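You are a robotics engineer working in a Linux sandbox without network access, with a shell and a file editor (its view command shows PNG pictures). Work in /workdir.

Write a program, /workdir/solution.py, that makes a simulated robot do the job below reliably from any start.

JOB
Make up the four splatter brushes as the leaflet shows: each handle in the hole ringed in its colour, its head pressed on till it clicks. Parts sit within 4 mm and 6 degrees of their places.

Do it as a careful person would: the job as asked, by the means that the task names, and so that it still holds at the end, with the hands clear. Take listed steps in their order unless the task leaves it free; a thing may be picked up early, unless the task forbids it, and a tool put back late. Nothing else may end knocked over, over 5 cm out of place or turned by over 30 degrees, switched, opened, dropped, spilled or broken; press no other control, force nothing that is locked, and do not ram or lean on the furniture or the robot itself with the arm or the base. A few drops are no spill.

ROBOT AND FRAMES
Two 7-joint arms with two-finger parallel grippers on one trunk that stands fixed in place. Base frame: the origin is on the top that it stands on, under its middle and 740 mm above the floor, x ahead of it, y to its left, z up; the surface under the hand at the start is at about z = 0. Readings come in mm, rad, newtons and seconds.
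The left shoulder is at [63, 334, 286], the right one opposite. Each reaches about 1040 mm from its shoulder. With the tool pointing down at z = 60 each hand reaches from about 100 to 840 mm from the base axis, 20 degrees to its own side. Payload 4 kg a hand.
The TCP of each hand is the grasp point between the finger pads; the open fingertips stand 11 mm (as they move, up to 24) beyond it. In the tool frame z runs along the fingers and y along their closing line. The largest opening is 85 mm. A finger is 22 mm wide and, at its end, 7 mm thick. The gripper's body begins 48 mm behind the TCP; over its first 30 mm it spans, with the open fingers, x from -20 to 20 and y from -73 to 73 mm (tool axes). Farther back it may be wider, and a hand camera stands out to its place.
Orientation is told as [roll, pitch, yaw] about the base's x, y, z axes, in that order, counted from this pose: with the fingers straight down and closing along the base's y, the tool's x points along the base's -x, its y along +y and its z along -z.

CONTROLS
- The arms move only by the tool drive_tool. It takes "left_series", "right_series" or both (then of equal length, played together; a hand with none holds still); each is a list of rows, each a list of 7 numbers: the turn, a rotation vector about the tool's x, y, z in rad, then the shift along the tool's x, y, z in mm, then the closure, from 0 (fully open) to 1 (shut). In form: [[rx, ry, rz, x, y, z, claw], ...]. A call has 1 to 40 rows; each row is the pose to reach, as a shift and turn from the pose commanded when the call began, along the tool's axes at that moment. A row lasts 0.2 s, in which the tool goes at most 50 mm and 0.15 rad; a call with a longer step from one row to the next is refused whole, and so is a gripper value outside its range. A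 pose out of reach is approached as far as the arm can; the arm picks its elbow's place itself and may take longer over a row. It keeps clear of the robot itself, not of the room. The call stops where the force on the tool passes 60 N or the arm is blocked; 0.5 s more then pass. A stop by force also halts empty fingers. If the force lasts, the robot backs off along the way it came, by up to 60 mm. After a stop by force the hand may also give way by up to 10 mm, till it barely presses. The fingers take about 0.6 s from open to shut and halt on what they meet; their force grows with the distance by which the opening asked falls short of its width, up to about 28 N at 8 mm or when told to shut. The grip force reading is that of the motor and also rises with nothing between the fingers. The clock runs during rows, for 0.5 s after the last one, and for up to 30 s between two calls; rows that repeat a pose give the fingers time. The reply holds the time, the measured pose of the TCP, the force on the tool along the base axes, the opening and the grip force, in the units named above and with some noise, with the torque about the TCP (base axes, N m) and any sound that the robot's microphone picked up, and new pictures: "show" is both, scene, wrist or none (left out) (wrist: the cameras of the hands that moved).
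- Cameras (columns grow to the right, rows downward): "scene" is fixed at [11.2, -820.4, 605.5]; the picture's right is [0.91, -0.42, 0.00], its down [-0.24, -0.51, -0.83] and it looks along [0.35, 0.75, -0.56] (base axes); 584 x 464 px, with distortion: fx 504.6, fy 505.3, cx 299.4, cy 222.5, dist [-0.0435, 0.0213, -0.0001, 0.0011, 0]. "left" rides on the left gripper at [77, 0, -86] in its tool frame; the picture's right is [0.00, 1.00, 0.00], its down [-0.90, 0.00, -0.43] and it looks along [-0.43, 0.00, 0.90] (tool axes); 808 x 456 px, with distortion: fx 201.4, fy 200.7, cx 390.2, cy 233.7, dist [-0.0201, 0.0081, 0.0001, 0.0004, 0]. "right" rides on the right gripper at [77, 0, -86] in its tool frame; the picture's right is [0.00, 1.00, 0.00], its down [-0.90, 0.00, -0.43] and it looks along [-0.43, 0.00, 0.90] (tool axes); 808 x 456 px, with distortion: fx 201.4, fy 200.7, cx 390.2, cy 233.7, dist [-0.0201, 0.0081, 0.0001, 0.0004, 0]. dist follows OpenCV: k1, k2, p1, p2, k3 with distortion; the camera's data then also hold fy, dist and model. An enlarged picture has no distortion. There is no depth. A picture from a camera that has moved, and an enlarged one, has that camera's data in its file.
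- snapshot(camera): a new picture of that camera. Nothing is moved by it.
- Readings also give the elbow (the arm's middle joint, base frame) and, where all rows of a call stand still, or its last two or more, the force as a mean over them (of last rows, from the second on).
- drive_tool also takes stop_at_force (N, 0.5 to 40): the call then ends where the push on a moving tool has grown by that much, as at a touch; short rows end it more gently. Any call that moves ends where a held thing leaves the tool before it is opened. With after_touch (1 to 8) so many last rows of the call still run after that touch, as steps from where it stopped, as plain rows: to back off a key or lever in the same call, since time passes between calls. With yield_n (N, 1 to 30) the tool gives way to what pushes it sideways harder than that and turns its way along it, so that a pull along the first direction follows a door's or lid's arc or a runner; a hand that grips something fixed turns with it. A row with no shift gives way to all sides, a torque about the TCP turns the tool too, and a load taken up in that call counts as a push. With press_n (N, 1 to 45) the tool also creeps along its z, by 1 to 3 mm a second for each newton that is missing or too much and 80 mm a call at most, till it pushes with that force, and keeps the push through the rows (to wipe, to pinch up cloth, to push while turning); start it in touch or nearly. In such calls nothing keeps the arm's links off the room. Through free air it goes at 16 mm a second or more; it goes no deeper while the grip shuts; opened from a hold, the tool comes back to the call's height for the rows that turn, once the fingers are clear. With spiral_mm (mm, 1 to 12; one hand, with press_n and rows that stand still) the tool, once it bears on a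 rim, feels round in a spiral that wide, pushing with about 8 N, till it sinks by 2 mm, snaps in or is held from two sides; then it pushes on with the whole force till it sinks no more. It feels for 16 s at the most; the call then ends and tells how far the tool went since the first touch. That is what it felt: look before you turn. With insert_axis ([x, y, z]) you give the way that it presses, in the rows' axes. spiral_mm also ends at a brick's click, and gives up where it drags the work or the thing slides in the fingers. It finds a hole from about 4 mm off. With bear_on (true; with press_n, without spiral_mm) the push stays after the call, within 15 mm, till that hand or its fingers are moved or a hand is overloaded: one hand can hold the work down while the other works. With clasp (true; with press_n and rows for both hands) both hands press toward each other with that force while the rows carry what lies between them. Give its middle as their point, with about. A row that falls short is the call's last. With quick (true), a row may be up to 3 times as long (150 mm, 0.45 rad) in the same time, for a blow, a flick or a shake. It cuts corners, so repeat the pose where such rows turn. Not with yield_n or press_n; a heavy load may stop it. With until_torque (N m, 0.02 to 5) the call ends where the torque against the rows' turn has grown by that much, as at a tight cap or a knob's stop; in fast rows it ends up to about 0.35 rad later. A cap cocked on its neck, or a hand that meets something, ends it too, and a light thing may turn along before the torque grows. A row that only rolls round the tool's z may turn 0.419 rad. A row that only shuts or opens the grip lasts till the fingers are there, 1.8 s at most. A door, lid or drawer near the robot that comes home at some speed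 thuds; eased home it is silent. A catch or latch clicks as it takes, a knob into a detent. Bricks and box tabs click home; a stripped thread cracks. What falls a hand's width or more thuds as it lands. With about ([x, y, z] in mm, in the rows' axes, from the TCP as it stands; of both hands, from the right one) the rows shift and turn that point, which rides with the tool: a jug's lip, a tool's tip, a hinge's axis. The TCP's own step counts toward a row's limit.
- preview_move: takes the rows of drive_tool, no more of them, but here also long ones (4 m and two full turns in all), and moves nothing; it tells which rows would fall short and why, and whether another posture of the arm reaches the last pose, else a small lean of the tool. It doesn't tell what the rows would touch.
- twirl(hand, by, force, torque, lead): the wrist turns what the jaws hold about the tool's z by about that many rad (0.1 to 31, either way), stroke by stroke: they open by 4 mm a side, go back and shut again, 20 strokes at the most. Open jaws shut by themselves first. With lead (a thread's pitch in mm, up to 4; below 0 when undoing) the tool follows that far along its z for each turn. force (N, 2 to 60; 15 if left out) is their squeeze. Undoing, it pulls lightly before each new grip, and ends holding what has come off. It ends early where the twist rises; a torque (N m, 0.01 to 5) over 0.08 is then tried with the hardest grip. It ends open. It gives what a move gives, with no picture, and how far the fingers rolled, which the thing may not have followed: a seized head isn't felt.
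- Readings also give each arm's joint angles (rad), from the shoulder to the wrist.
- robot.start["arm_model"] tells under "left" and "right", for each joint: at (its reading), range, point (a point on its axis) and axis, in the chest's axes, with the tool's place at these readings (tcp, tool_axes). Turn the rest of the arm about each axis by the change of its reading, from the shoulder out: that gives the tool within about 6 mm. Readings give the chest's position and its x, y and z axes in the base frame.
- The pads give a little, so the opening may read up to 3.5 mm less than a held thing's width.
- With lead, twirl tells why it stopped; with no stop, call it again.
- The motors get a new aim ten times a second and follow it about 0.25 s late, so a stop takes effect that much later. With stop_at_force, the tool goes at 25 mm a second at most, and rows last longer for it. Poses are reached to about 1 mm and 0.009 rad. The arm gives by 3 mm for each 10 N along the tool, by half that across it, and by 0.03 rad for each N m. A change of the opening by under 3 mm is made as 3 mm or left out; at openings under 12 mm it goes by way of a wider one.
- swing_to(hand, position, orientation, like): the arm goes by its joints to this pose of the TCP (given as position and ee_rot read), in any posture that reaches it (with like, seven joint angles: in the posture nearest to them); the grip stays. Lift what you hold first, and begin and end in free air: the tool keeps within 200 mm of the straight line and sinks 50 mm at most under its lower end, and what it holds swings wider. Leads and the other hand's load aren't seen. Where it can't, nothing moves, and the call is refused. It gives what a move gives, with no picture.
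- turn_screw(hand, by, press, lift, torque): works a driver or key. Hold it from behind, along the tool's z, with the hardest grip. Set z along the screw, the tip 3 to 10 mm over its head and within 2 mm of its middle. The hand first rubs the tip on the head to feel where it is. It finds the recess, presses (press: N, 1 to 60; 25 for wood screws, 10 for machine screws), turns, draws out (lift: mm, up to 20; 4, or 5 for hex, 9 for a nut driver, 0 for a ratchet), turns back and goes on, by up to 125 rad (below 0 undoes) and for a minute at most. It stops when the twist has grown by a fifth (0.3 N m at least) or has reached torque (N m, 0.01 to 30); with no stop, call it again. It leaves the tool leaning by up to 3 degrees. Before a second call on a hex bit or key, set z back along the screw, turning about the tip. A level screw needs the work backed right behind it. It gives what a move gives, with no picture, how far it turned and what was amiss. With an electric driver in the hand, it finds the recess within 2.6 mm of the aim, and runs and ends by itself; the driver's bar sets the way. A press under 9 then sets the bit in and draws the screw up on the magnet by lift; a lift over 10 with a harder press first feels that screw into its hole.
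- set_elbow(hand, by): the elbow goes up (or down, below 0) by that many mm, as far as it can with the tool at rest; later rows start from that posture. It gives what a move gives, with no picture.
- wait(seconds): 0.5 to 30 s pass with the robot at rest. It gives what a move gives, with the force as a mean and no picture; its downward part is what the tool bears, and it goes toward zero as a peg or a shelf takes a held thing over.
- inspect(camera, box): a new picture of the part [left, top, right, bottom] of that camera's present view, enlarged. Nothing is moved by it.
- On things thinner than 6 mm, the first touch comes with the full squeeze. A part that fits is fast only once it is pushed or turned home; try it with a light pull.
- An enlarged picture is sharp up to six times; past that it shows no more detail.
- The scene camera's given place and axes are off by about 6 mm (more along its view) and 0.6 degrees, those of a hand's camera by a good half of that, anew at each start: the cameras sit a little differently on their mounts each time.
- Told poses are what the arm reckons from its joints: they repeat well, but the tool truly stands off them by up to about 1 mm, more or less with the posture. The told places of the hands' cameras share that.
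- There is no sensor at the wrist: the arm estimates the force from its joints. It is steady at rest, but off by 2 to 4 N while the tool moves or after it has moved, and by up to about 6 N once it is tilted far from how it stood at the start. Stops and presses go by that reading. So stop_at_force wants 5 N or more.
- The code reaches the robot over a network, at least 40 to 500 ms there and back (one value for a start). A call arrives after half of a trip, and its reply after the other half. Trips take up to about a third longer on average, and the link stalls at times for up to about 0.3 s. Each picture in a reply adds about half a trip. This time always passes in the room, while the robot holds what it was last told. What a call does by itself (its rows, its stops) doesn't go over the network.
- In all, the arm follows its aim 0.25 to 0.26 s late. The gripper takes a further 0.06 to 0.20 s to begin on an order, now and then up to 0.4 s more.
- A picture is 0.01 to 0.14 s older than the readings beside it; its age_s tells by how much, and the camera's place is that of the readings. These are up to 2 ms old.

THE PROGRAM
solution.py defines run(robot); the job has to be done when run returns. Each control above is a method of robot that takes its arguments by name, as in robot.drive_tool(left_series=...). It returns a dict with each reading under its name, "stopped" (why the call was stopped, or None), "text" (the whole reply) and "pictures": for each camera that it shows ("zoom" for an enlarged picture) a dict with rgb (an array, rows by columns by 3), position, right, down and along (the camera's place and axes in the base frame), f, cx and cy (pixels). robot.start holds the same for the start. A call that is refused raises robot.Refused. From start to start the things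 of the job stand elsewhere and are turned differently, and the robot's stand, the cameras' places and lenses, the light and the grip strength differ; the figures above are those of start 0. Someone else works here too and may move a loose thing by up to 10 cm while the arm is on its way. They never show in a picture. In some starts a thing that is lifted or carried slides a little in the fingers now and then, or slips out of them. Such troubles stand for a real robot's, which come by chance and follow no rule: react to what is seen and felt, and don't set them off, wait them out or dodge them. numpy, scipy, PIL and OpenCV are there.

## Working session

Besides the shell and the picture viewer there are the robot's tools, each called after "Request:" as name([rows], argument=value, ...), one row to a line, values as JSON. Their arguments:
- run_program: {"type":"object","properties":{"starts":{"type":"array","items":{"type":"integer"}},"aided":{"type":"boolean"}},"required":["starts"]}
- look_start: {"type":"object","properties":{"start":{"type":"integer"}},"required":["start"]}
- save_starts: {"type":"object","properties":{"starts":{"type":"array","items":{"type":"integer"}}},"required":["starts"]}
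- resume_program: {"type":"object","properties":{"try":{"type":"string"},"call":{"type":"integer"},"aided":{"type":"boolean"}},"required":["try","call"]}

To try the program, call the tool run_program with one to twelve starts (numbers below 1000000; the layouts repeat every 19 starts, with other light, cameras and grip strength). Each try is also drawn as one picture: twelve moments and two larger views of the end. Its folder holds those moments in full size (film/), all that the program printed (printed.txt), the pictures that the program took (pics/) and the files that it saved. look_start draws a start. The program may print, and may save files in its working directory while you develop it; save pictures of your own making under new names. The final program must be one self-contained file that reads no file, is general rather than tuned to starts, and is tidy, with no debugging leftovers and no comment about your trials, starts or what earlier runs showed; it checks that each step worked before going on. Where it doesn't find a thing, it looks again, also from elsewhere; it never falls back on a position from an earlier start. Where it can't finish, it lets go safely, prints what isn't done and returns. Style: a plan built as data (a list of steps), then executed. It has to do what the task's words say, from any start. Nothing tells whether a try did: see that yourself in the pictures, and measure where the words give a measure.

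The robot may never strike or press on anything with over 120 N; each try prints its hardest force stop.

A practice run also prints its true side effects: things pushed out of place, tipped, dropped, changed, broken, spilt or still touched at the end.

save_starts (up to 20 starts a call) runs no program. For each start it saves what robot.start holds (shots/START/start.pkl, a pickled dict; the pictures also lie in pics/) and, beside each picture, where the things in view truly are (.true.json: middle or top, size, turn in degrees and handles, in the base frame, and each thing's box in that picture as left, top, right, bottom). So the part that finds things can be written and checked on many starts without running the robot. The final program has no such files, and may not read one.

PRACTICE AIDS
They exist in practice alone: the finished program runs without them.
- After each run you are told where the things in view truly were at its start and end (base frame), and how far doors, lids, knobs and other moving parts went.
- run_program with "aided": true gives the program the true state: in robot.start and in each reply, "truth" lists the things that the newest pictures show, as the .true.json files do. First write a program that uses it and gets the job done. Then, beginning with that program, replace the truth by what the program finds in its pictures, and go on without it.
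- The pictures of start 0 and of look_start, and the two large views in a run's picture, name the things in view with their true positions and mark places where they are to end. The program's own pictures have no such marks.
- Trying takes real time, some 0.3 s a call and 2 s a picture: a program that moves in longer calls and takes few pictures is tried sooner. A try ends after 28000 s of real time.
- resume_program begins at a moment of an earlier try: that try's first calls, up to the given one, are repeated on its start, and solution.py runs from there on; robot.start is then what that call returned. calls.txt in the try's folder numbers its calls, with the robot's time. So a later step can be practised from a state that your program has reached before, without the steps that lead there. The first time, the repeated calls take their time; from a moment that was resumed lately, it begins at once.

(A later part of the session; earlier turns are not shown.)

```bash
cd /workdir && wc -l src/*.py dev/*.py dev/build.sh && cat dev/build.sh && cat src/a_head.py src/b_shapes.py src/c_fit.py
```

```text
   131 src/a_head.py
   119 src/b_shapes.py
   183 src/c_fit.py
   155 src/d_survey.py
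   256 src/e_arm.py
   101 src/f_cell.py
    51 src/g_holds.py
   156 src/h_look.py
   297 src/i_work.py
    37 dev/base.py
    49 dev/cal1.py
    49 dev/cal1t.py
    19 dev/cal2.py
    19 dev/cal2t.py
    26 dev/collect.py
    32 dev/common.py
    29 dev/dbg.py
    10 dev/exp.py
    38 dev/kin.py
    12 dev/load.py
    25 dev/m1.py
    25 dev/mock.py
    14 dev/mont.py
    16 dev/ov.py
    10 dev/ov2.py
     4 dev/sub.py
    17 dev/t1.py
    13 dev/t10.py
     8 dev/t11.py
    38 dev/t12.py
    13 dev/t13.py
    22 dev/t14.py
    19 dev/t15.py
    10 dev/t16.py
    21 dev/t17.py
    11 dev/t18.py
    11 dev/t19.py
     8 dev/t2.py
    11 dev/t20.py
    23 dev/t3.py
    12 dev/t4.py
     7 dev/t5.py
    11 dev/t6.py
    25 dev/t7.py
    22 dev/t8.py
    14 dev/t9.py
    57 dev/trace.py
    14 dev/x1.py
     3 dev/build.sh
  2253 total
#!/bin/bash
# usage: build.sh [extra files appended]
cd /workdir && cat src/*.py "$@" > solution.py && python -c "import ast;ast.parse(open('solution.py').read())" && wc -l solution.py
"""Make up the four splatter brushes.

Each handle goes butt first into the hole ringed in its colour; then the flat,
stencil, fan and round heads are pressed onto them in the leaflet's order.
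Lengths are in mm, angles in rad, places in the base frame unless said otherwise.
"""
import copy
import itertools
from dataclasses import dataclass, replace

import cv2
import numpy as np
from scipy import ndimage
from scipy.optimize import least_squares
from scipy.sparse.csgraph import dijkstra
from scipy.spatial.transform import Rotation

UP = np.array([0.0, 0.0, 1.0])
TOOL_DOWN = np.diag([-1.0, 1.0, -1.0])


class Trouble(Exception):
    """A step did not go as planned."""


# ---------------------------------------------------------------- geometry

def unit(v):
    v = np.asarray(v, float)
    return v / np.maximum(np.linalg.norm(v, axis=-1, keepdims=True), 1e-9)


def turn(vector):
    return Rotation.from_rotvec(vector).as_matrix()


def turn_between(a, b):
    """Rotation vector, in the base frame, that takes the axes a to the axes b."""
    return Rotation.from_matrix(b @ np.swapaxes(a, -1, -2)).as_rotvec()


def axes_from(z, x):
    z = unit(z)
    x = unit(x - z * np.dot(x, z))
    return np.column_stack([x, np.cross(z, x), z])


def heading(angle):
    return np.array([np.cos(angle), np.sin(angle), 0.0])


def cross(a, b):
    return a[..., [1, 2, 0]] * b[..., [2, 0, 1]] - a[..., [2, 0, 1]] * b[..., [1, 2, 0]]


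def angle_between(a, b):
    return float(np.arccos(np.clip(np.dot(unit(a), unit(b)), -1, 1)))


@dataclass(frozen=True)
class Pose:
    p: np.ndarray
    R: np.ndarray

    def __matmul__(self, other):
        return Pose(self.p + self.R @ other.p, self.R @ other.R)

    def inverse(self):
        return Pose(-self.R.T @ self.p, self.R.T)

    def out(self, points):
        return np.asarray(points, float) @ self.R.T + self.p

    def into(self, points):
        return (np.asarray(points, float) - self.p) @ self.R

    def shifted(self, by):
        return Pose(self.p + by, self.R)

    def along(self, length):
        return self.p + length * self.axis

    @property
    def axis(self):
        return self.R[:, 2]



def level(x, y, z, yaw):
    return Pose(np.array([x, y, z], float), turn(yaw * UP))


def yaw_of(pose):
    return float(np.arctan2(pose.R[1, 0], pose.R[0, 0]))


@dataclass(frozen=True)
class Block:
    """An obstacle: a box about a pose, padded all round."""
    pose: Pose
    half: tuple
    padding: float = 0.0

    def at(self, frame):
        return replace(self, pose=frame @ self.pose)

    def distance(self, points):
        beyond = np.abs(self.pose.into(points)) - self.half
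        outside = np.sqrt((np.maximum(beyond, 0) ** 2).sum(-1))
        return outside + np.minimum(beyond.max(-1), 0) - self.padding

    def hides(self, eye, points):
        eye, half = self.pose.into(eye), np.add(self.half, self.padding)
        shares = (np.array([[-half], [half]]) - eye) / (self.pose.into(points) - eye + 1e-9)
        enter, leave = shares.min(0).max(-1), shares.max(0).min(-1)
        return (enter < np.minimum(leave, 1)) & (leave > 0)


def box(middle, half, padding=0.0):
    return Block(level(*middle, 0), half, padding)


def rod(a, b, radius):
    a, b = np.asarray(a, float), np.asarray(b, float)
    return Block(Pose((a + b) / 2, axes_from(b - a, np.array([0.53, 0.67, 0.51]))),
                 (0, 0, np.linalg.norm(b - a) / 2), radius)


def clearance(blocks, centres, radii=0.0):
    """Least distance between the blocks and each row of balls."""
    return np.min([(block.distance(centres) - radii).min(-1) for block in blocks], axis=0)


# ---------------------------------------------------------------- the things

def ellipse(x, y, z, a, b, spacing):
    t = np.linspace(0, 2 * np.pi, int(np.pi * (a + b) / spacing) + 1, endpoint=False)
    return (np.column_stack([x + a * np.cos(t), y + b * np.sin(t), np.full_like(t, z)]),
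            np.column_stack([-a * np.sin(t), b * np.cos(t), np.zeros_like(t)]))


def joined(lines):
    points, tangents = zip(*lines)
    return np.vstack(points), unit(np.vstack(tangents))


@dataclass(frozen=True)
class Part:
    """A head or handle: elliptic sections (z, half width in x, in y) from the socket or butt up."""
    sections: tuple
    creases: tuple
    hair_from: float = np.inf
    bladed: bool = False

    @property
    def length(self):
        return self.sections[-1][0]

    def radii(self, z):
        s = np.array(self.sections)
        return [np.interp(z, s[:, 0], s[:, k], left=1e-3, right=1e-3) for k in (1, 2)]

    def balls(self, pose):
        z = np.linspace(8, self.length - 8, int(self.length / 12))
        return np.column_stack([pose.along(z[:, None]), np.maximum(self.radii(z)[0], 9.5)])

    def blocks(self, pose):
        body = box((0, 0, self.length / 2), (0, 0, self.length / 2 - 5), self.sections[1][1])
        blades = [box((0, 0, z), (a - b, 0, 3), b) for z, a, b in self.sections if a > 12]
        return [solid.at(pose) for solid in (body, *blades)]

    def outline(self, eye, spacing):
        """Points and directions of the edges that the part shows to an eye in its own frame."""
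        lines = [ellipse(0, 0, z, a, b, spacing) for z, a, b in self.creases]
        angles = np.linspace(0, 2 * np.pi, 73)
        cos, sin = np.cos(angles), np.sin(angles)
        for (z0, a0, b0), (z1, a1, b1) in zip(self.sections, self.sections[1:]):
            if z1 - z0 < 1.5:
                continue
            da, db = (a1 - a0) / (z1 - z0), (b1 - b0) / (z1 - z0)
            z = np.arange(z0 + 0.7, z1 - 0.5, spacing)[:, None]
            a, b = a0 + da * (z - z0), b0 + db * (z - z0)
            facing = (b * cos * (eye[0] - a * cos) + a * sin * (eye[1] - b * sin)
                      - (da * b * cos ** 2 + db * a * sin ** 2) * (eye[2] - z))
            i, j = np.nonzero(facing[:, :-1] * facing[:, 1:] < 0)
            t = angles[j] + angles[1] * facing[i, j] / (facing[i, j] - facing[i, j + 1])
            lines.append((np.column_stack([a[i, 0] * np.cos(t), b[i, 0] * np.sin(t), z[i, 0]]),
                          np.column_stack([da * np.cos(t), db * np.sin(t), np.ones_like(t)])))
        points, tangents = joined(lines)
        ray = points[:, None] + unit(eye - points)[:, None] * np.array([0.5, 1, 2, 3.5, 6, 10, 15, 22])[:, None]
        a, b = self.radii(ray[..., 2])
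        seen = ((ray[..., 0] / a) ** 2 + (ray[..., 1] / b) ** 2 > 0.985).all(1)
        return points[seen], tangents[seen]


@dataclass(frozen=True)
class Fixture:
    """A thing that stands level: its solids, and the circles (x, y, z, r) and slab that show as edges."""
    solids: tuple
    circles: tuple = ()
    slab: tuple = ()
    hair_from = np.inf

    def blocks(self, pose):
        return [solid.at(pose) for solid in self.solids]

    def outline(self, eye, spacing):
        lines = [ellipse(x, y, z, r, r, spacing) for x, y, z, r in self.circles]
        for out, along in itertools.permutations(np.eye(3)[:2], 2) if self.slab else ():
            run = np.arange(2 - along @ self.slab, along @ self.slab - 1, 2 * spacing)[:, None] * along
            for side in (-1, 1):
                heights = (0, self.slab[2]) if side * out @ eye > out @ self.slab + 0.15 * eye[2] else self.slab[2:]
                lines += [(run + side * out * self.slab + z * UP, 0 * run + along) for z in heights]
        return joined(lines)


FERRULE = ((0, 9.3, 9.3), (3.1, 9.3, 9.3), (4.1, 8.35, 8.35), (20.1, 8.35, 8.35))


def head_part(mouth, hair, bladed=False):
    rims = ((0, 4.8, 4.8),) + (FERRULE if mouth[2] < 7 else FERRULE[:-1])
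    return Part(FERRULE + (mouth,) + hair, rims + (mouth, hair[-1]), mouth[0], bladed)


HEADS = {
    "flat": head_part((32.1, 9.5, 3.2), ((45, 10.5, 2.9), (55.5, 10, 0.8)), True),
    "stencil": head_part((32.1, 8.35, 8.35), ((51.5, 9.5, 9.5),)),
    "fan": head_part((32.1, 4.9, 3.0), ((50, 18.5, 1.8), (53.6, 10, 1.5), (55.2, 2, 1.2)), True),
    "round": head_part((32.1, 4.8, 4.8), ((42.5, 4.9, 4.9), (51.5, 3.3, 3.3), (59, 0.6, 0.6))),
}
SHOULDER = 95.0
HANDLE = Part(((0, 5.9, 5.9), (1.2, 6.7, 6.7), (SHOULDER, 6.7, 6.7), (SHOULDER + 0.01, 3.15, 3.15), (105.9, 3.15, 3.15),
               (106.7, 2.5, 2.5)),
              ((0, 5.9, 5.9), (SHOULDER, 6.7, 6.7), (106.7, 2.5, 2.5)) * 3)  # the ends count thrice against the long sides

RINGS = {"red": -90.0, "blue": -30.0, "black": 30.0, "yellow": 90.0}
RING_TOP, RING_RADIUS, HOLE_FLOOR = 52.0, 17.5, 20.5
PEGS = tuple(itertools.product((-35, 35), (-41, 41)))
FIXTURES = {
    "stand": Fixture((box((0, 0, 5), (120, 42, 5)), box((0, 0, 26), (117, 31, 26))),
                     circles=tuple((x, 0, RING_TOP, RING_RADIUS) for x in RINGS.values())),
    "rack": Fixture((box((0, 0, 4), (80, 110, 4)), *(box((x, 0, 16), (6.5, 96, 9)) for x in (-32.5, 32.5))),
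                    slab=(80, 110, 8)),
    "board": Fixture((box((0, 0, 4), (75, 85, 4)), *(box((x, y, 10), (0.6, 0.6, 4.4), 2.7) for x, y in PEGS)),
                     circles=tuple((x, y, 17, 3.2) for x, y in PEGS), slab=(75, 85, 8)),
    "leaflet": Fixture((Block(Pose(np.array([85, 0, 123]), turn([0, 0.47, 0])), (20, 212, 150)),
                        box((145, 0, 100), (50, 212, 100)))),
}
WALL = box((435, 0, 500), (200, 900, 500))
SHAPES = {**FIXTURES, **HEADS, **dict.fromkeys(RINGS, HANDLE)}

# ---------------------------------------------------------------- pictures and outline fitting

class View:
    """An undistorted picture with the pose of its camera (x right, y down, z along)."""

    def __init__(self, picture, camera, tool, screens):
        self.rgb = np.asarray(picture["rgb"], np.float32)
        self.f, self.centre = picture["f"], np.array([picture["cx"], picture["cy"]])
        self.camera, self.tool, self.screens = camera, tool, screens
        self._layers = None

    def project(self, points):
        c = self.camera.into(points)
        return self.f * c[..., :2] / np.maximum(c[..., 2:], 1.0) + self.centre

    def holds(self, pixels, margin=2):
        size = np.array(self.rgb.shape[1::-1])
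        return ((pixels > margin) & (pixels < size - 1 - margin)).all(-1)

    def shows(self, points):
        hidden = [screen.hides(self.camera.p, points) for screen in self.screens]
        return self.holds(self.project(points), 5) & ~np.any(hidden, axis=0)

    def behind(self, blocks):
        """This view, minding that these blocks are in the way as well."""
        view = copy.copy(self)
        view.screens = self.screens + blocks
        return view

    def sample(self, image, pixels):
        return cv2.remap(image, pixels.astype(np.float32), None, cv2.INTER_LINEAR, borderMode=cv2.BORDER_REPLICATE)

    @property
    def layers(self):
        """Log brightness, two colour ratios and the amount of fine texture."""
        if self._layers is None:
            r, g, b = np.moveaxis(np.log(self.rgb + 20), -1, 0)
            light = (r + g + b) / 3
            fine = cv2.GaussianBlur(light, (0, 0), 0.7) - cv2.GaussianBlur(light, (0, 0), 1.8)
            grain = np.log(cv2.GaussianBlur(np.abs(fine), (0, 0), 1.5) + 0.008)
            self._layers = np.dstack([light, 2.5 * (r - g), 1.5 * (b - g), 0.25 * grain])
        return self._layers


def edge_peaks(view, pixels, normals, reach, blur, smear, channels, keep=6):
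    """Offsets (px) and clearness (0..1) of the best edges across each outline point."""
    steps = np.arange(-reach, reach + 1.0)
    tangents = normals[:, ::-1] * [1, -1]
    line = pixels[:, None] + normals[:, None] * steps[:, None]
    strip = np.mean([view.sample(view.layers, line + k * tangents[:, None])
                     for k in np.linspace(-smear, smear, 5)], axis=0)[..., :channels]
    slope = blur * np.linalg.norm(ndimage.gaussian_filter1d(strip, blur, axis=1, order=1, mode="nearest"), axis=2)
    clutter = ndimage.median_filter(slope, (1, int(6 * blur) * 2 + 1), mode="reflect")
    clear = slope ** 2 / (slope ** 2 + (0.012 + 2 * clutter) ** 2)
    before, middle, after = slope[:, :-2], slope[:, 1:-1], slope[:, 2:]
    clear = clear[:, 1:-1] * ((middle > before) & (middle >= after))
    offset = steps[1:-1] + 0.5 * (after - before) / np.maximum(2 * middle - before - after, 1e-9)
    best = np.argsort(-clear, axis=1)[:, :keep]
    return np.clip(np.take_along_axis(offset, best, 1), -reach, reach), np.take_along_axis(clear, best, 1)


def edge_evidence(shape, pose, pivot, views, reach, spacing):
    """For each outline point: how it moves with the pose, and the edges near it (all in mm)."""
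    rows = []
    for view in views:
        local, tangents = shape.outline(pose.into(view.camera.p), spacing)
        points = pose.out(local)
        pixels = view.project(points)
        way = view.project(points + 0.1 * tangents @ pose.R.T) - pixels
        scale = view.f / max(view.camera.into(pivot)[2], 20.0)
        good = view.shows(points) & (np.linalg.norm(way, axis=1) > 0.03 * scale)
        hair = local[:, 2] > shape.hair_from + 0.1
        for pick, blur, channels, weight in ((good & ~hair, 1.2, 3, 1.0), (good & hair, max(0.45 * scale, 1.3), 4, 0.7)):
            if not pick.any():
                continue
            normals = unit(way[pick])[:, ::-1] * [1, -1]
            push = np.column_stack([((view.project(points[pick] + 0.1 * e) - pixels[pick]) * normals).sum(1)
                                    for e in np.eye(3)]) / (0.1 * scale)
            offset, clear = edge_peaks(view, pixels[pick], normals, int(reach * scale + 3 * blur) + 3,
                                       blur, 0.6 * scale, channels)
            rows.append((np.hstack([push, np.cross(points[pick] - pivot, push)]), offset / scale, clear,
                         np.full(pick.sum(), weight), np.full(pick.sum(), 0.5 * blur / scale)))
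    return [np.concatenate(column) for column in zip(*rows)] if rows else None


def best_step(evidence, basis, offset, reach, rng):
    """Random search, in units of the prior's spread, for the step that lays the outline on most edges."""
    motion, edges, clear, weight, width = evidence
    motion = (motion @ basis).astype(np.float32)
    grid = np.arange(-reach, reach, 0.08)
    count = np.arange(len(motion))
    mean = np.zeros(basis.shape[1])
    cover = np.linalg.inv(motion.T @ motion / len(motion) / (0.45 * reach) ** 2 + np.eye(len(mean)))
    for blur in np.geomspace(0.2 * reach, 0.05 * reach, 6):
        spread = np.hypot(width, blur)[:, None, None]
        table = (clear[..., None] * np.exp(-0.5 * ((grid - edges[..., None]) / spread) ** 2)).max(1)
        table[:, [0, -1]] = np.minimum(table[:, [0, -1]], table.mean())
        steps = np.vstack([mean, rng.multivariate_normal(mean, cover, 300)])
        cell = np.clip((steps.astype(np.float32) @ motion.T + reach) / 0.08 + 0.5, 0, len(grid) - 1).astype(int)
        gain = table[count, cell] @ weight / weight.sum() - 0.003 * ((steps + offset) ** 2).sum(1)
        elite = steps[np.argsort(-gain)[:20]]
        mean, cover = elite.mean(0), 0.75 * np.cov(elite.T).reshape(cover.shape) + 0.15 * cover
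    return mean


def polish_step(evidence, basis, offset):
    """Weighted least squares on the nearest edges; returns the step and the share of the outline found."""
    motion, edges, clear, weight, width = evidence
    motion = motion @ basis
    step = np.zeros(basis.shape[1])
    for blur in (0.25, 0.2, 0.15, 0.12, 0.1, 0.1):
        spread = np.hypot(width, blur)
        near = clear * np.exp(-0.5 * ((edges - (motion @ step)[:, None]) / spread[:, None]) ** 2)
        target = np.take_along_axis(edges, near.argmax(1)[:, None], 1)[:, 0]
        trust = 0.1 * weight * near.max(1) / spread ** 2
        step = np.linalg.solve(motion.T @ (motion * trust[:, None]) + np.eye(len(step)),
                               motion.T @ (trust * target) - offset)
    return step, float(near.max(1) @ weight / weight.sum())


def fit_outline(shape, pose, views, basis, pivot, reaches=(4.0, 2.0), spacing=1.2):
    """Move a pose within basis (columns: likely shifts and turns about pivot) till its outline fits."""
    rng = np.random.default_rng(0)
    anchor = pose.into(pivot)
    offset, score = np.zeros(basis.shape[1]), 0.0
    for reach in (*reaches, 0, 0):
        pivot = pose.out(anchor)
        evidence = edge_evidence(shape, pose, pivot, views, reach or 0.8, spacing * (1.6 if reach else 1))
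        if evidence is None or len(evidence[0]) < 12:
            return pose, 0.0
        if reach:
            step = best_step(evidence, basis, offset, reach, rng)
        else:
            step, score = polish_step(evidence, basis, offset)
        offset = offset + step
        move = basis @ step
        spin = turn(move[3:])
        pose = Pose(pivot + move[:3] + spin @ (pose.p - pivot), spin @ pose.R)
    return pose, score


def freedoms(shifts=(), turns=()):
    zero = np.zeros(3)
    return np.column_stack([np.r_[s, zero] for s in shifts] + [np.r_[zero, t] for t in turns])



def fit_level(shape, pose, views, spread, reaches, rise=0.3, spacing=1.5):
    """Fit a thing that stands level: it may shift, turn about the vertical and be a little higher or lower."""
    basis = freedoms(np.diag([spread, spread, rise]), [spread / 100 * UP])
    return fit_outline(shape, pose, views, basis, pose.p, reaches, spacing)


def ring_sightings(view, stand):
    """Where one view has the middle of each ring that it shows well, in the camera's frame."""
    stand, _ = fit_level(FIXTURES["stand"], stand, [view], 6.0, (12, 5), rise=3.0)
    for x in RINGS.values():
        ring, middle = Fixture((), ((x, 0, RING_TOP, RING_RADIUS),)), np.array([x, 0, RING_TOP])
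        if view.shows(stand.out(ring.outline(None, 3.0)[0])).mean() > 0.9:
            pose, score = fit_outline(ring, stand, [view], freedoms(2 * np.eye(3)[:2]), stand.out(middle), (2.5,))
            if score > 0.35:
                yield view.tool, middle, view.camera.into(pose.out(middle))


def true_mount(views, mount, stand):
    """How the camera truly sits on the hand, from views of the stand's rings."""
    sightings = [sighting for view in views for sighting in ring_sightings(view, stand)]

    def unpack(v):
        return mount @ Pose(3 * v[:3], turn(0.006 * v[3:6])), stand @ level(*(v[6:] * [30, 30, 0.3, 0.3]))

    def misses(v):
        camera, place = unpack(v)
        rays = [((tool @ camera).into(place.out(middle)), seen) for tool, middle, seen in sightings]
        return np.r_[np.ravel([(ray - seen * ray[2] / seen[2])[:2] for ray, seen in rays]) / 0.3, v]

    if len(sightings) < 2 * len(views):
        raise Trouble("the stand's rings are not in view")
    best = least_squares(misses, np.zeros(10), loss="soft_l1", f_scale=3.0)
    if np.percentile(np.abs(best.fun[:-10]), 85) > 4:
        raise Trouble("the views of the stand do not agree")
    return unpack(best.x)
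```

```bash
cd /workdir && cat src/d_survey.py src/e_arm.py
```

```text
# ---------------------------------------------------------------- finding things by their colours

def ramp(value, low, high):
    return np.clip((value - low) / (high - low), 0, 1)


def tints(rgb):
    """Log brightness, and red and blue against green."""
    r, g, b = np.moveaxis(np.log(rgb + 8), -1, 0)
    return np.stack([(r + g + b) / 3, r - g, b - g], -1)


def colours(tint):
    """How much each pixel looks like each material, from its tint against the green mat's."""
    light, warm, cool = np.moveaxis(tint, -1, 0)
    red, blue = ramp(warm, 0.5, 0.8), ramp(cool - warm, 0.3, 0.6)
    yellow = ramp(-cool, 0.45, 0.65) * (1 - red)
    plain = (1 - red) * (1 - blue) * (1 - yellow)
    mat = 1 - ramp(np.hypot(warm, cool), 0.05, 0.1)
    return {"red": red, "blue": blue, "yellow": yellow, "mat": mat, "thing": 1 - mat,
            "black": plain * (1 - mat) * ramp(-light, 0.3, 0.55) * ramp(cool, -0.2, -0.08),
            "wood": plain * ramp(warm - cool, 0.3, 0.45),
            "metal": plain * ramp(0.65 * warm + 0.76 * cool, 0.035, 0.08) * ramp(light, -0.45, -0.15)}


def patch(colour, height, x, half, rim, weight=1.0):
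    """Stamp rows (colour, height, x, half size, weight) for a rectangle that stands out from its rim."""
    outer = np.add(half, rim)
    share = np.prod(half) / (np.prod(outer) - np.prod(half))
    return [(colour, height, x, half, weight * (1 + share)), (colour, height, x, outer, -weight * (1 + share))]


def slab_stamp(half):
    """A wooden rectangle: the band inside its edge against the band outside."""
    return patch("wood", 8, 0, half, 10) + patch("wood", 8, 0, np.subtract(half, 12), 12, -0.7)


def handle_stamp(colour, height):
    return patch(colour, height, 0, (47, 6), 12) + patch("metal", height, 53, (6, 3.5), 7, 0.25)


STAMPS = {
    "leaflet": [("metal", 5, 12, (12, 210), 1.0), ("thing", 5, -12, (12, 235), -1.0)],
    "stand": [row for colour, x in RINGS.items() for row in patch(colour, RING_TOP, x, (15, 15), 9, 0.25)],
    "rack": slab_stamp((80, 110)),
    "board": slab_stamp((75, 85)),
}


class Chart:
    """The colours in some views, laid flat on a grid over the table."""

    def __init__(self, views, xs, ys, mat=None):
        self.views, self.pitch = views, xs[1] - xs[0]
        self.grid = np.stack(np.meshgrid(xs, ys, [0.0], indexing="ij"), -1)[:, :, 0]
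        self.tints = [tints(cv2.GaussianBlur(view.rgb, (0, 0), 0.7)) for view in views]
        self.mat = self.mat_tint() if mat is None else mat
        self.colours = [colours((tint - self.mat).astype(np.float32)) for tint in self.tints]
        self.shown = [np.ones(view.rgb.shape[:2], np.float32) for view in views]

    def mat_tint(self):
        samples = []
        for view, tint in zip(self.views, self.tints):
            pixels = view.project(self.grid)
            near = np.linalg.norm(self.grid - view.camera.p * [1, 1, 0], axis=-1) < 250
            samples.append(view.sample(tint, pixels)[view.holds(pixels) & near])
        samples = np.vstack(samples)
        return np.median(samples[samples[:, 1] < np.median(samples[:, 1])], axis=0)

    def hide(self, blocks):
        """Leave out the pixels that show these blocks."""
        signs = np.array(list(itertools.product((-1, 1), repeat=3)))
        for (view, shown), block in itertools.product(zip(self.views, self.shown), blocks):
            corners = view.project(block.pose.out(signs * np.add(block.half, block.padding + 3)))
            cv2.fillConvexPoly(shown, cv2.convexHull(np.clip(corners, -2e4, 2e4).astype(np.int32)), 0)

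    def layer(self, colour, height):
        points, total, weights = self.grid + height * UP, 0.0, 1e-6
        for view, found, shown in zip(self.views, self.colours, self.shown):
            pixels = view.project(points)
            steep = unit(view.camera.p - points)[..., 2] ** 8
            weight = view.holds(pixels) * view.sample(shown, pixels) * steep
            total, weights = total + weight * view.sample(found[colour], pixels), weights + weight
        return (total / weights).astype(np.float32)

    def match(self, stamp, yaws):
        """The best pose of a stamp on the chart and how well it fits."""
        layers = {row[:2]: self.layer(*row[:2]) for row in stamp}
        reach = int(max(np.hypot(abs(row[2]) + row[3][0], row[3][1]) for row in stamp) / self.pitch) + 1
        x, y = np.mgrid[-reach:reach + 1, -reach:reach + 1] * self.pitch
        best = (-np.inf, None)
        for yaw in yaws:
            u, v = x * np.cos(yaw) + y * np.sin(yaw), y * np.cos(yaw) - x * np.sin(yaw)
            kernels = dict.fromkeys(layers, 0.0)
            for colour, height, middle, half, weight in stamp:
                inside = ramp(np.minimum(half[0] - np.abs(u - middle), half[1] - np.abs(v)) / self.pitch, -0.5, 0.5)
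                kernels[colour, height] += weight * inside / inside.sum()
            fit = sum(cv2.filter2D(layers[key], -1, kernels[key], borderType=cv2.BORDER_CONSTANT) for key in layers)
            cell = np.unravel_index(fit.argmax(), fit.shape)
            best = max(best, (float(fit[cell]), level(*self.grid[cell], yaw)), key=lambda found: found[0])
        return best[::-1]

    def find(self, stamp, low, high):
        pose, _ = self.match(stamp, np.arange(low, high, 0.13))
        return self.match(stamp, yaw_of(pose) + np.linspace(-0.075, 0.075, 7))

    def shine(self, height):
        """Where there is a spot of metal of a ferrule's size."""
        metal, size = self.layer("metal", height), 1 / self.pitch
        core = cv2.GaussianBlur(metal, (0, 0), 6 * size)
        return core - 1.6 * cv2.GaussianBlur(metal, (0, 0), 25 * size)

    def ferrules(self):
        shine = self.shine(13.0)
        peaks = (shine == ndimage.maximum_filter(shine, int(22 / self.pitch) | 1)) & (shine > 0.1)
        return [(point + 13.0 * UP, float(value)) for value, point in
                sorted(zip(shine[peaks], self.grid[peaks]), key=lambda peak: -peak[0])]


def lying(part, point, anchor, yaw, dip=0.0, roll=0.0):
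    axis = np.cos(dip) * heading(yaw) - np.sin(dip) * UP
    return Pose(point - anchor * axis, axes_from(axis, heading(yaw + np.pi / 2)) @ turn(roll * UP))


def fit_part(part, pose, views, spread, swing, reaches, spacing=1.2):
    """Fit a head or handle that is free to shift and turn in every way."""
    turns = [swing * pose.R[:, 0], swing * pose.R[:, 1]] + [1.5 * swing * pose.axis] * part.bladed
    return fit_outline(part, pose, views, freedoms(spread * np.eye(3), turns), pose.along(0.45 * part.length), reaches, spacing)


def best_of(fits):
    return max(fits, key=lambda fit: fit[1])


def shaken_fit(part, pose, views):
    """A close fit, started afresh from poses round about so that it does not rest on a wrong edge."""
    best = fit_part(part, pose, views, 2.0, 0.08, (3,))
    rolls = [level(0, 0, 0, roll) for roll in np.arange(1, 8) * np.pi / 8] * part.bladed
    tips = [Pose(25 * (UP - turn(way) @ UP), turn(way)) for way in 0.09 * np.vstack([np.eye(3)[:2], -np.eye(3)[:2]])]
    for shakes in (rolls, [level(0, 0, 2.5, 0), level(0, 0, -2.5, 0)] + tips, [level(0, 0, 0, 0)]):
        best = best_of([best] + [fit_part(part, best[0] @ shake, views, 1.0, 0.07, (2,)) for shake in shakes])
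    return best


def best_fit(part, guesses, views):
    fits = sorted((fit_part(part, guess, views, 4.0, 0.17, (7, 3), 2.5) for guess in guesses), key=lambda fit: -fit[1])
    pose, _ = best_of(fit_part(part, pose, views, 2.0, 0.08, (3,)) for pose, _ in fits[:3])
    return shaken_fit(part, pose, views)


def tint_along(pose, views, low, high):
    points = pose.along(np.linspace(low, high, 12)[:, None])
    return np.median([tints(view.sample(cv2.blur(view.rgb, (9, 9)), view.project(points)[None]))[0] for view in views], axis=(0, 1))


# ---------------------------------------------------------------- the arms

CAMERA = Pose(np.array([77.0, 0.0, -86.0]), turn([0, -0.4445, 0]) @ turn(np.pi / 2 * UP))
PAD_HALF, PAD_BACK, PAD_TIP, PAD_THICK = 11.0, -13.6, 23.9, 6.7
FULL_OPENING = 85.0
JOINT_WEIGHTS = np.array([1.5, 1.5, 1, 1, 0.7, 0.8, 0.4])


def hand_balls(opening):
    """Balls (x, y, z, radius in the tool frame) that cover the hand behind its finger pads."""
    y = opening / 2
    side = [(8, y + 12, -18, 13), (-8, y + 12, -18, 13), (8, y + 28, -36, 13), (-8, y + 28, -36, 13),
            (0, y / 4 + 51, -63, 16), (0, 22, -72, 25), (-40, 8, -93, 15), (-40, 8, -112, 15), (62, 25, -151, 25)]
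    middle = [(0, 0, -105, 40), (0, 0, -145, 43), (0, 0, -190, 45), (0, 0, -235, 48), (0, 0, -280, 50),
              (83, 0, -98, 22), (58, 0, -112, 15)]
    return np.array(side + [(x, -y, z, r) for x, y, z, r in side] + middle, float)


def finger_blocks(opening):
    """What the fingers hide from the hand's own camera."""
    y = opening / 2
    parts = ((y + 3.3, 5, (11, 3.3, 19)), (y + 10, -5, (7.5, 4, 22)), (y + 24, -42, (20, 22, 29)))
    return [box((0, side * out, z), half, 0.7) for out, z, half in parts for side in (-1, 1)]


def finger_points(shut, opening):
    """Points on the fingers, on their way from an opening to the width at which they shut."""
    inner, outer = shut / 2, opening / 2 + PAD_THICK
    across, out = np.linspace(-PAD_HALF, PAD_HALF, 7), np.linspace(inner, outer, 5)
    side = [(x, y, PAD_TIP) for x in across for y in out]
    side += [(x, y, z) for x in (-PAD_HALF, PAD_HALF) for y in out[::2] for z in (20, 16, 11, 5, -3, -12)]
    side += [(x, outer + 6.5, z) for x in (-7.5, 0, 7.5) for z in (17, 10, 0)]
    return np.vstack([side, np.array(side) * [1, -1, 1]])


class Chain:
    """Kinematics of one arm, for many postures at once."""

    def __init__(self, start, hand):
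        model = start["arm_model"][hand]
        chest = Pose(np.array(start["chest position"]), np.array(start["chest axes"]).T)
        self.home, (self.low, self.high) = np.array(model["at"]), np.array(model["range"]).T
        self.points, self.axes = chest.out(model["point"]), unit(np.array(model["axis"]) @ chest.R.T)
        self.tool = chest @ Pose(np.array(model["tcp"]), Rotation.from_matrix(model["tool_axes"]).inv().as_matrix())
        self.skews = np.array([np.cross(np.eye(3), axis) for axis in self.axes])

    def forward(self, postures):
        """Tool places and axes, and the points and axes of the joints."""
        change = np.atleast_2d(postures) - self.home
        R, t = np.tile(np.eye(3), (len(change), 1, 1)), np.zeros((len(change), 3))
        points, axes = np.empty((2, len(change), 7, 3))
        for j, skew in enumerate(self.skews):
            points[:, j], axes[:, j] = R @ self.points[j] + t, R @ self.axes[j]
            angle = change[:, j, None, None]
            R = R @ (np.eye(3) + np.sin(angle) * skew + (1 - np.cos(angle)) * (skew @ skew))
            t = points[:, j] - R @ self.points[j]
        return R @ self.tool.p + t, R @ self.tool.R, points, axes

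    def solve(self, goal, seeds, rounds=40):
        """Postures near the seeds that give the goal, and which of them do."""
        postures = np.array(seeds, float)
        for _ in range(rounds):
            p, R, points, axes = self.forward(postures)
            error = np.hstack([(goal.p - p) / 300, turn_between(R, goal.R)])
            if np.abs(error).max() < 1e-4:
                break
            effect = np.concatenate([cross(axes, p[:, None] - points) / 300, axes], 2)
            damped = effect.transpose(0, 2, 1) @ effect + 0.002 * np.eye(6)
            step = (effect @ np.linalg.solve(damped, error[..., None]))[..., 0]
            step /= np.maximum(1, 2 * np.abs(step).max(1, keepdims=True))
            postures = np.clip(postures + step, self.low + 0.12, self.high - 0.12)
        return postures, np.abs(error).max(1) < 1e-3

    def room(self, postures, blocks, balls):
        """How far each posture keeps the arm, and the balls that ride on the tool, from everything."""
        p, R, points, _ = self.forward(postures)
        shoulder, elbow, wrist = points[:, 1, None], points[:, 3, None], points[:, 5, None]
        upper = shoulder + (elbow - shoulder) * np.array([0.4, 0.6, 0.8, 1.0])[:, None]
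        lower = elbow + (wrist - elbow) * np.array([0.2, 0.4, 0.6, 0.8, 1.0])[:, None]
        hand = p[:, None] + balls[:, :3] @ R.transpose(0, 2, 1)
        column = rod(self.points[0] * [1, 1, 0], self.points[0] + 120 * UP, 54)
        outside = clearance(blocks + [column], np.concatenate([upper, lower, hand], 1), np.r_[[62] * 9, balls[:, 3]])
        inside = np.linalg.norm(hand[:, :, None] - upper[:, None], axis=-1) - balls[:, 3, None] - 60
        return np.minimum(outside, inside.min((1, 2)))


class Arm:
    """One arm with its hand and camera; load names the part in the hand and held is its pose there."""

    def __init__(self, robot, hand):
        self.robot, self.hand = robot, hand
        self.side = 1 if hand == "left" else -1
        self.chain = Chain(robot.start, hand)
        self.lens = robot.start["pictures"][hand]
        self.reply = robot.start
        self.aim = self.pose
        self.mount, self.calibrated = CAMERA, False
        self.mat = None
        self.opening = FULL_OPENING
        self.load, self.held = None, None
        self.rng = np.random.default_rng(0)

    def read(self, name):
        return np.array(self.reply[f"{self.hand}_{name}"], float)

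    @property
    def pose(self):
        return Pose(self.read("position"), Rotation.from_euler("xyz", self.read("ee_rot")).as_matrix() @ TOOL_DOWN)

    @property
    def posture(self):
        return self.read("joint angles")

    @property
    def width(self):
        return float(self.read("grip_width"))

    def blocks(self):
        """This arm as an obstacle to the other."""
        points, tool = self.chain.forward(self.posture)[2][0], self.pose
        joints = [points[0] * [1, 1, 0], points[1], points[3], points[5], tool.along(-100)]
        return [rod(a, b, 62) for a, b in zip(joints, joints[1:])] + [box((25, 0, -80), (70, 65, 95), 15).at(tool)]

    def balls(self):
        fingers = [(0, side * (self.width / 2 + 5), z, 12.5) for side in (-1, 1) for z in (0, 14)]
        load = SHAPES[self.load].balls(self.held) if self.load else ()
        return np.vstack([hand_balls(self.width), *fingers, *load])

    def drive(self, rows, **options):
        rows = [[*map(float, row), float(1 - self.opening / FULL_OPENING)] for row in rows]
        self.reply = self.robot.drive_tool(**{f"{self.hand}_series": rows}, **options)
        return self.reply["stopped"]

    def slide(self, goal, step=15.0, **options):
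        """Go straight from the pose last commanded to a new one; tells why the arm stopped short, if it did."""
        start = self.aim
        move = np.r_[start.R.T @ turn_between(start.R, goal.R), start.into(goal.p)]
        count = int(np.clip(np.ceil(max(np.linalg.norm(move[3:]) / step, np.linalg.norm(move[:3]) / 0.1)), 1, 40))
        stopped = self.drive(move * np.arange(1, count + 1)[:, None] / count, **options)
        if stopped:
            move *= np.clip(start.into(self.pose.p) @ move[3:] / (move[3:] @ move[3:] + 1e-6), 0, 1)
        self.aim = start @ Pose(move[3:], turn(move[:3]))
        return stopped

    def at(self, goal):
        return np.linalg.norm(goal.p - self.pose.p) < 1.2 and np.linalg.norm(turn_between(self.pose.R, goal.R)) < 0.015

    def glide(self, goal):
        """Go straight to a pose through what should be free air."""
        for _ in range(2):
            stopped = self.slide(goal, step=8.0, stop_at_force=12)
            if stopped:
                raise Trouble(f"the {self.hand} hand was stopped: {stopped}")
            if self.at(goal):
                return
            self.aim = self.pose
        if np.linalg.norm(goal.p - self.pose.p) > 3:
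            raise Trouble(f"the {self.hand} hand fell short")

    def grip(self, opening):
        self.opening = float(np.clip(opening, 0, FULL_OPENING))
        self.drive(np.zeros((3, 6)))

    def reach(self, poses, blocks, balls, start=None, margin=6.0, spare=0.15):
        """The cheapest posture at the first pose from which the arm can follow the rest, and its cost."""
        chain, start = self.chain, self.posture if start is None else start
        if max(np.linalg.norm(pose.along(-309) - chain.points[1]) for pose in poses) > 725:
            return None, np.inf
        seeds = np.vstack([start, start + self.rng.normal(0, 0.6, (20, 7)), self.rng.uniform(chain.low, chain.high, (70, 7))])
        first, good = chain.solve(poses[0], seeds)
        first = now = first[good]
        cost = 0.5 * (np.abs(first - start) * JOINT_WEIGHTS).sum(1)
        for pose in poses:
            if not len(first):
                break
            now, good = chain.solve(pose, now, 12)
            slack, room = np.minimum(now - chain.low, chain.high - now), chain.room(now, blocks, balls)
            elbow = chain.forward(now)[2][:, 3, 2]
            cost = cost + (8 * np.maximum(0.45 - slack, 0).sum(1) + np.maximum(600 - elbow, 0) / 70
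                           + 5 * np.maximum(0.45 - now[:, 3], 0) + np.maximum(25 - room, 0) / 12) / len(poses)
            good &= (room > margin) & (slack.min(1) > spare)
            first, now, cost = first[good], now[good], cost[good]
        return (first[cost.argmin()], cost.min()) if len(first) else (None, np.inf)

    def route(self, goal, blocks, balls):
        """Postures to pass through so that the swing to a posture stays in free air."""
        chain, ends = self.chain, np.array([self.posture, goal])
        tight, tools = chain.room(ends, blocks, balls) - 3, chain.forward(ends)[0]

        def free(a, b):
            path = np.linspace(a, b, int(np.abs(b - a).max() / 0.05) + 2)
            gone = np.linalg.norm(chain.forward(path)[0][:, None] - tools, axis=2)
            return (chain.room(path, blocks, balls) > np.minimum((tight + 0.2 * gone).min(1), 25)).all()

        if free(*ends):
            return [goal]
        share = np.clip(self.rng.uniform(-0.3, 1.3, (500, 1)), 0, 1)
        stops = ends[0] + share * (goal - ends[0]) + self.rng.uniform(0.1, 0.9, (500, 1)) * self.rng.normal(0, 1, (500, 7))
        stops = np.clip(stops, chain.low + 0.15, chain.high - 0.15)
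        stops = np.vstack([ends, stops[chain.room(stops, blocks, balls) > 35]])
        costs = 0.3 + np.linalg.norm((stops[:, None] - stops) * JOINT_WEIGHTS, axis=2) ** 1.5
        tried = {}
        for _ in range(400):
            before = dijkstra(costs, indices=1, return_predecessors=True)[1]
            way = [0]
            while way[-1] > 1 or len(way) == 1:
                way.append(before[way[-1]])
            if way[-1] < 0:
                break
            for a, b in zip(way, way[1:]):
                tried[a, b] = tried.get((a, b)) or free(stops[a], stops[b])
                if not tried[a, b]:
                    costs[a, b] = costs[b, a] = np.inf
                    break
            else:
                for k in range(len(way) - 2, 0, -1):
                    if free(stops[way[k - 1]], stops[way[k + 1]]):
                        del way[k]
                return list(stops[way[1:]])
        raise Trouble("no free way for the arm")

    def swing(self, goal):
        """Go to a posture by the joints, in pieces that keep close to the way that was checked."""
        start = self.posture
        p, R, _, _ = self.chain.forward(np.linspace(start, goal, 9))
        widest, bow = np.abs(goal - start).max(), np.linalg.norm(p - np.linspace(p[0], p[-1], 9), axis=1).max()
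        if widest < 2.6 and bow < 45:
            angles = Rotation.from_matrix(R[-1] @ TOOL_DOWN).as_euler("xyz")
            try:
                self.reply = self.robot.swing_to(hand=self.hand, position=p[-1].tolist(),
                                                 orientation=angles.tolist(), like=goal.tolist())
            except self.robot.Refused as refusal:
                if widest < 0.5:
                    raise Trouble(f"the swing was refused: {refusal}") from refusal
            else:
                self.aim = self.pose
                if self.reply["stopped"]:
                    raise Trouble(f"the swing was stopped: {self.reply['stopped']}")
                return
        self.swing((start + goal) / 2)
        self.swing(goal)

    def zoom(self, frame):
        picture = self.robot.inspect(camera=self.hand, box=[int(edge) for edge in frame])["pictures"]["zoom"]
        tool = self.pose
        return View(picture, tool @ self.mount, tool, [block.at(tool) for block in finger_blocks(self.width)])

    def look(self, point, span):
        """An enlarged picture that shows at least span mm about a point."""
        size = np.array(self.lens["rgb"].shape[1::-1])
        seen = (self.pose @ self.mount).into(point)
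        half = size / size[1] * np.clip(self.lens["f"] * span / seen[2], size[1] / 6, size[1] - 2) / 2
        middle = np.clip(self.lens["f"] * seen[:2] / seen[2] + [self.lens["cx"], self.lens["cy"]], half, size - half)
        return self.zoom([*(middle - half), *(middle + half)])
```

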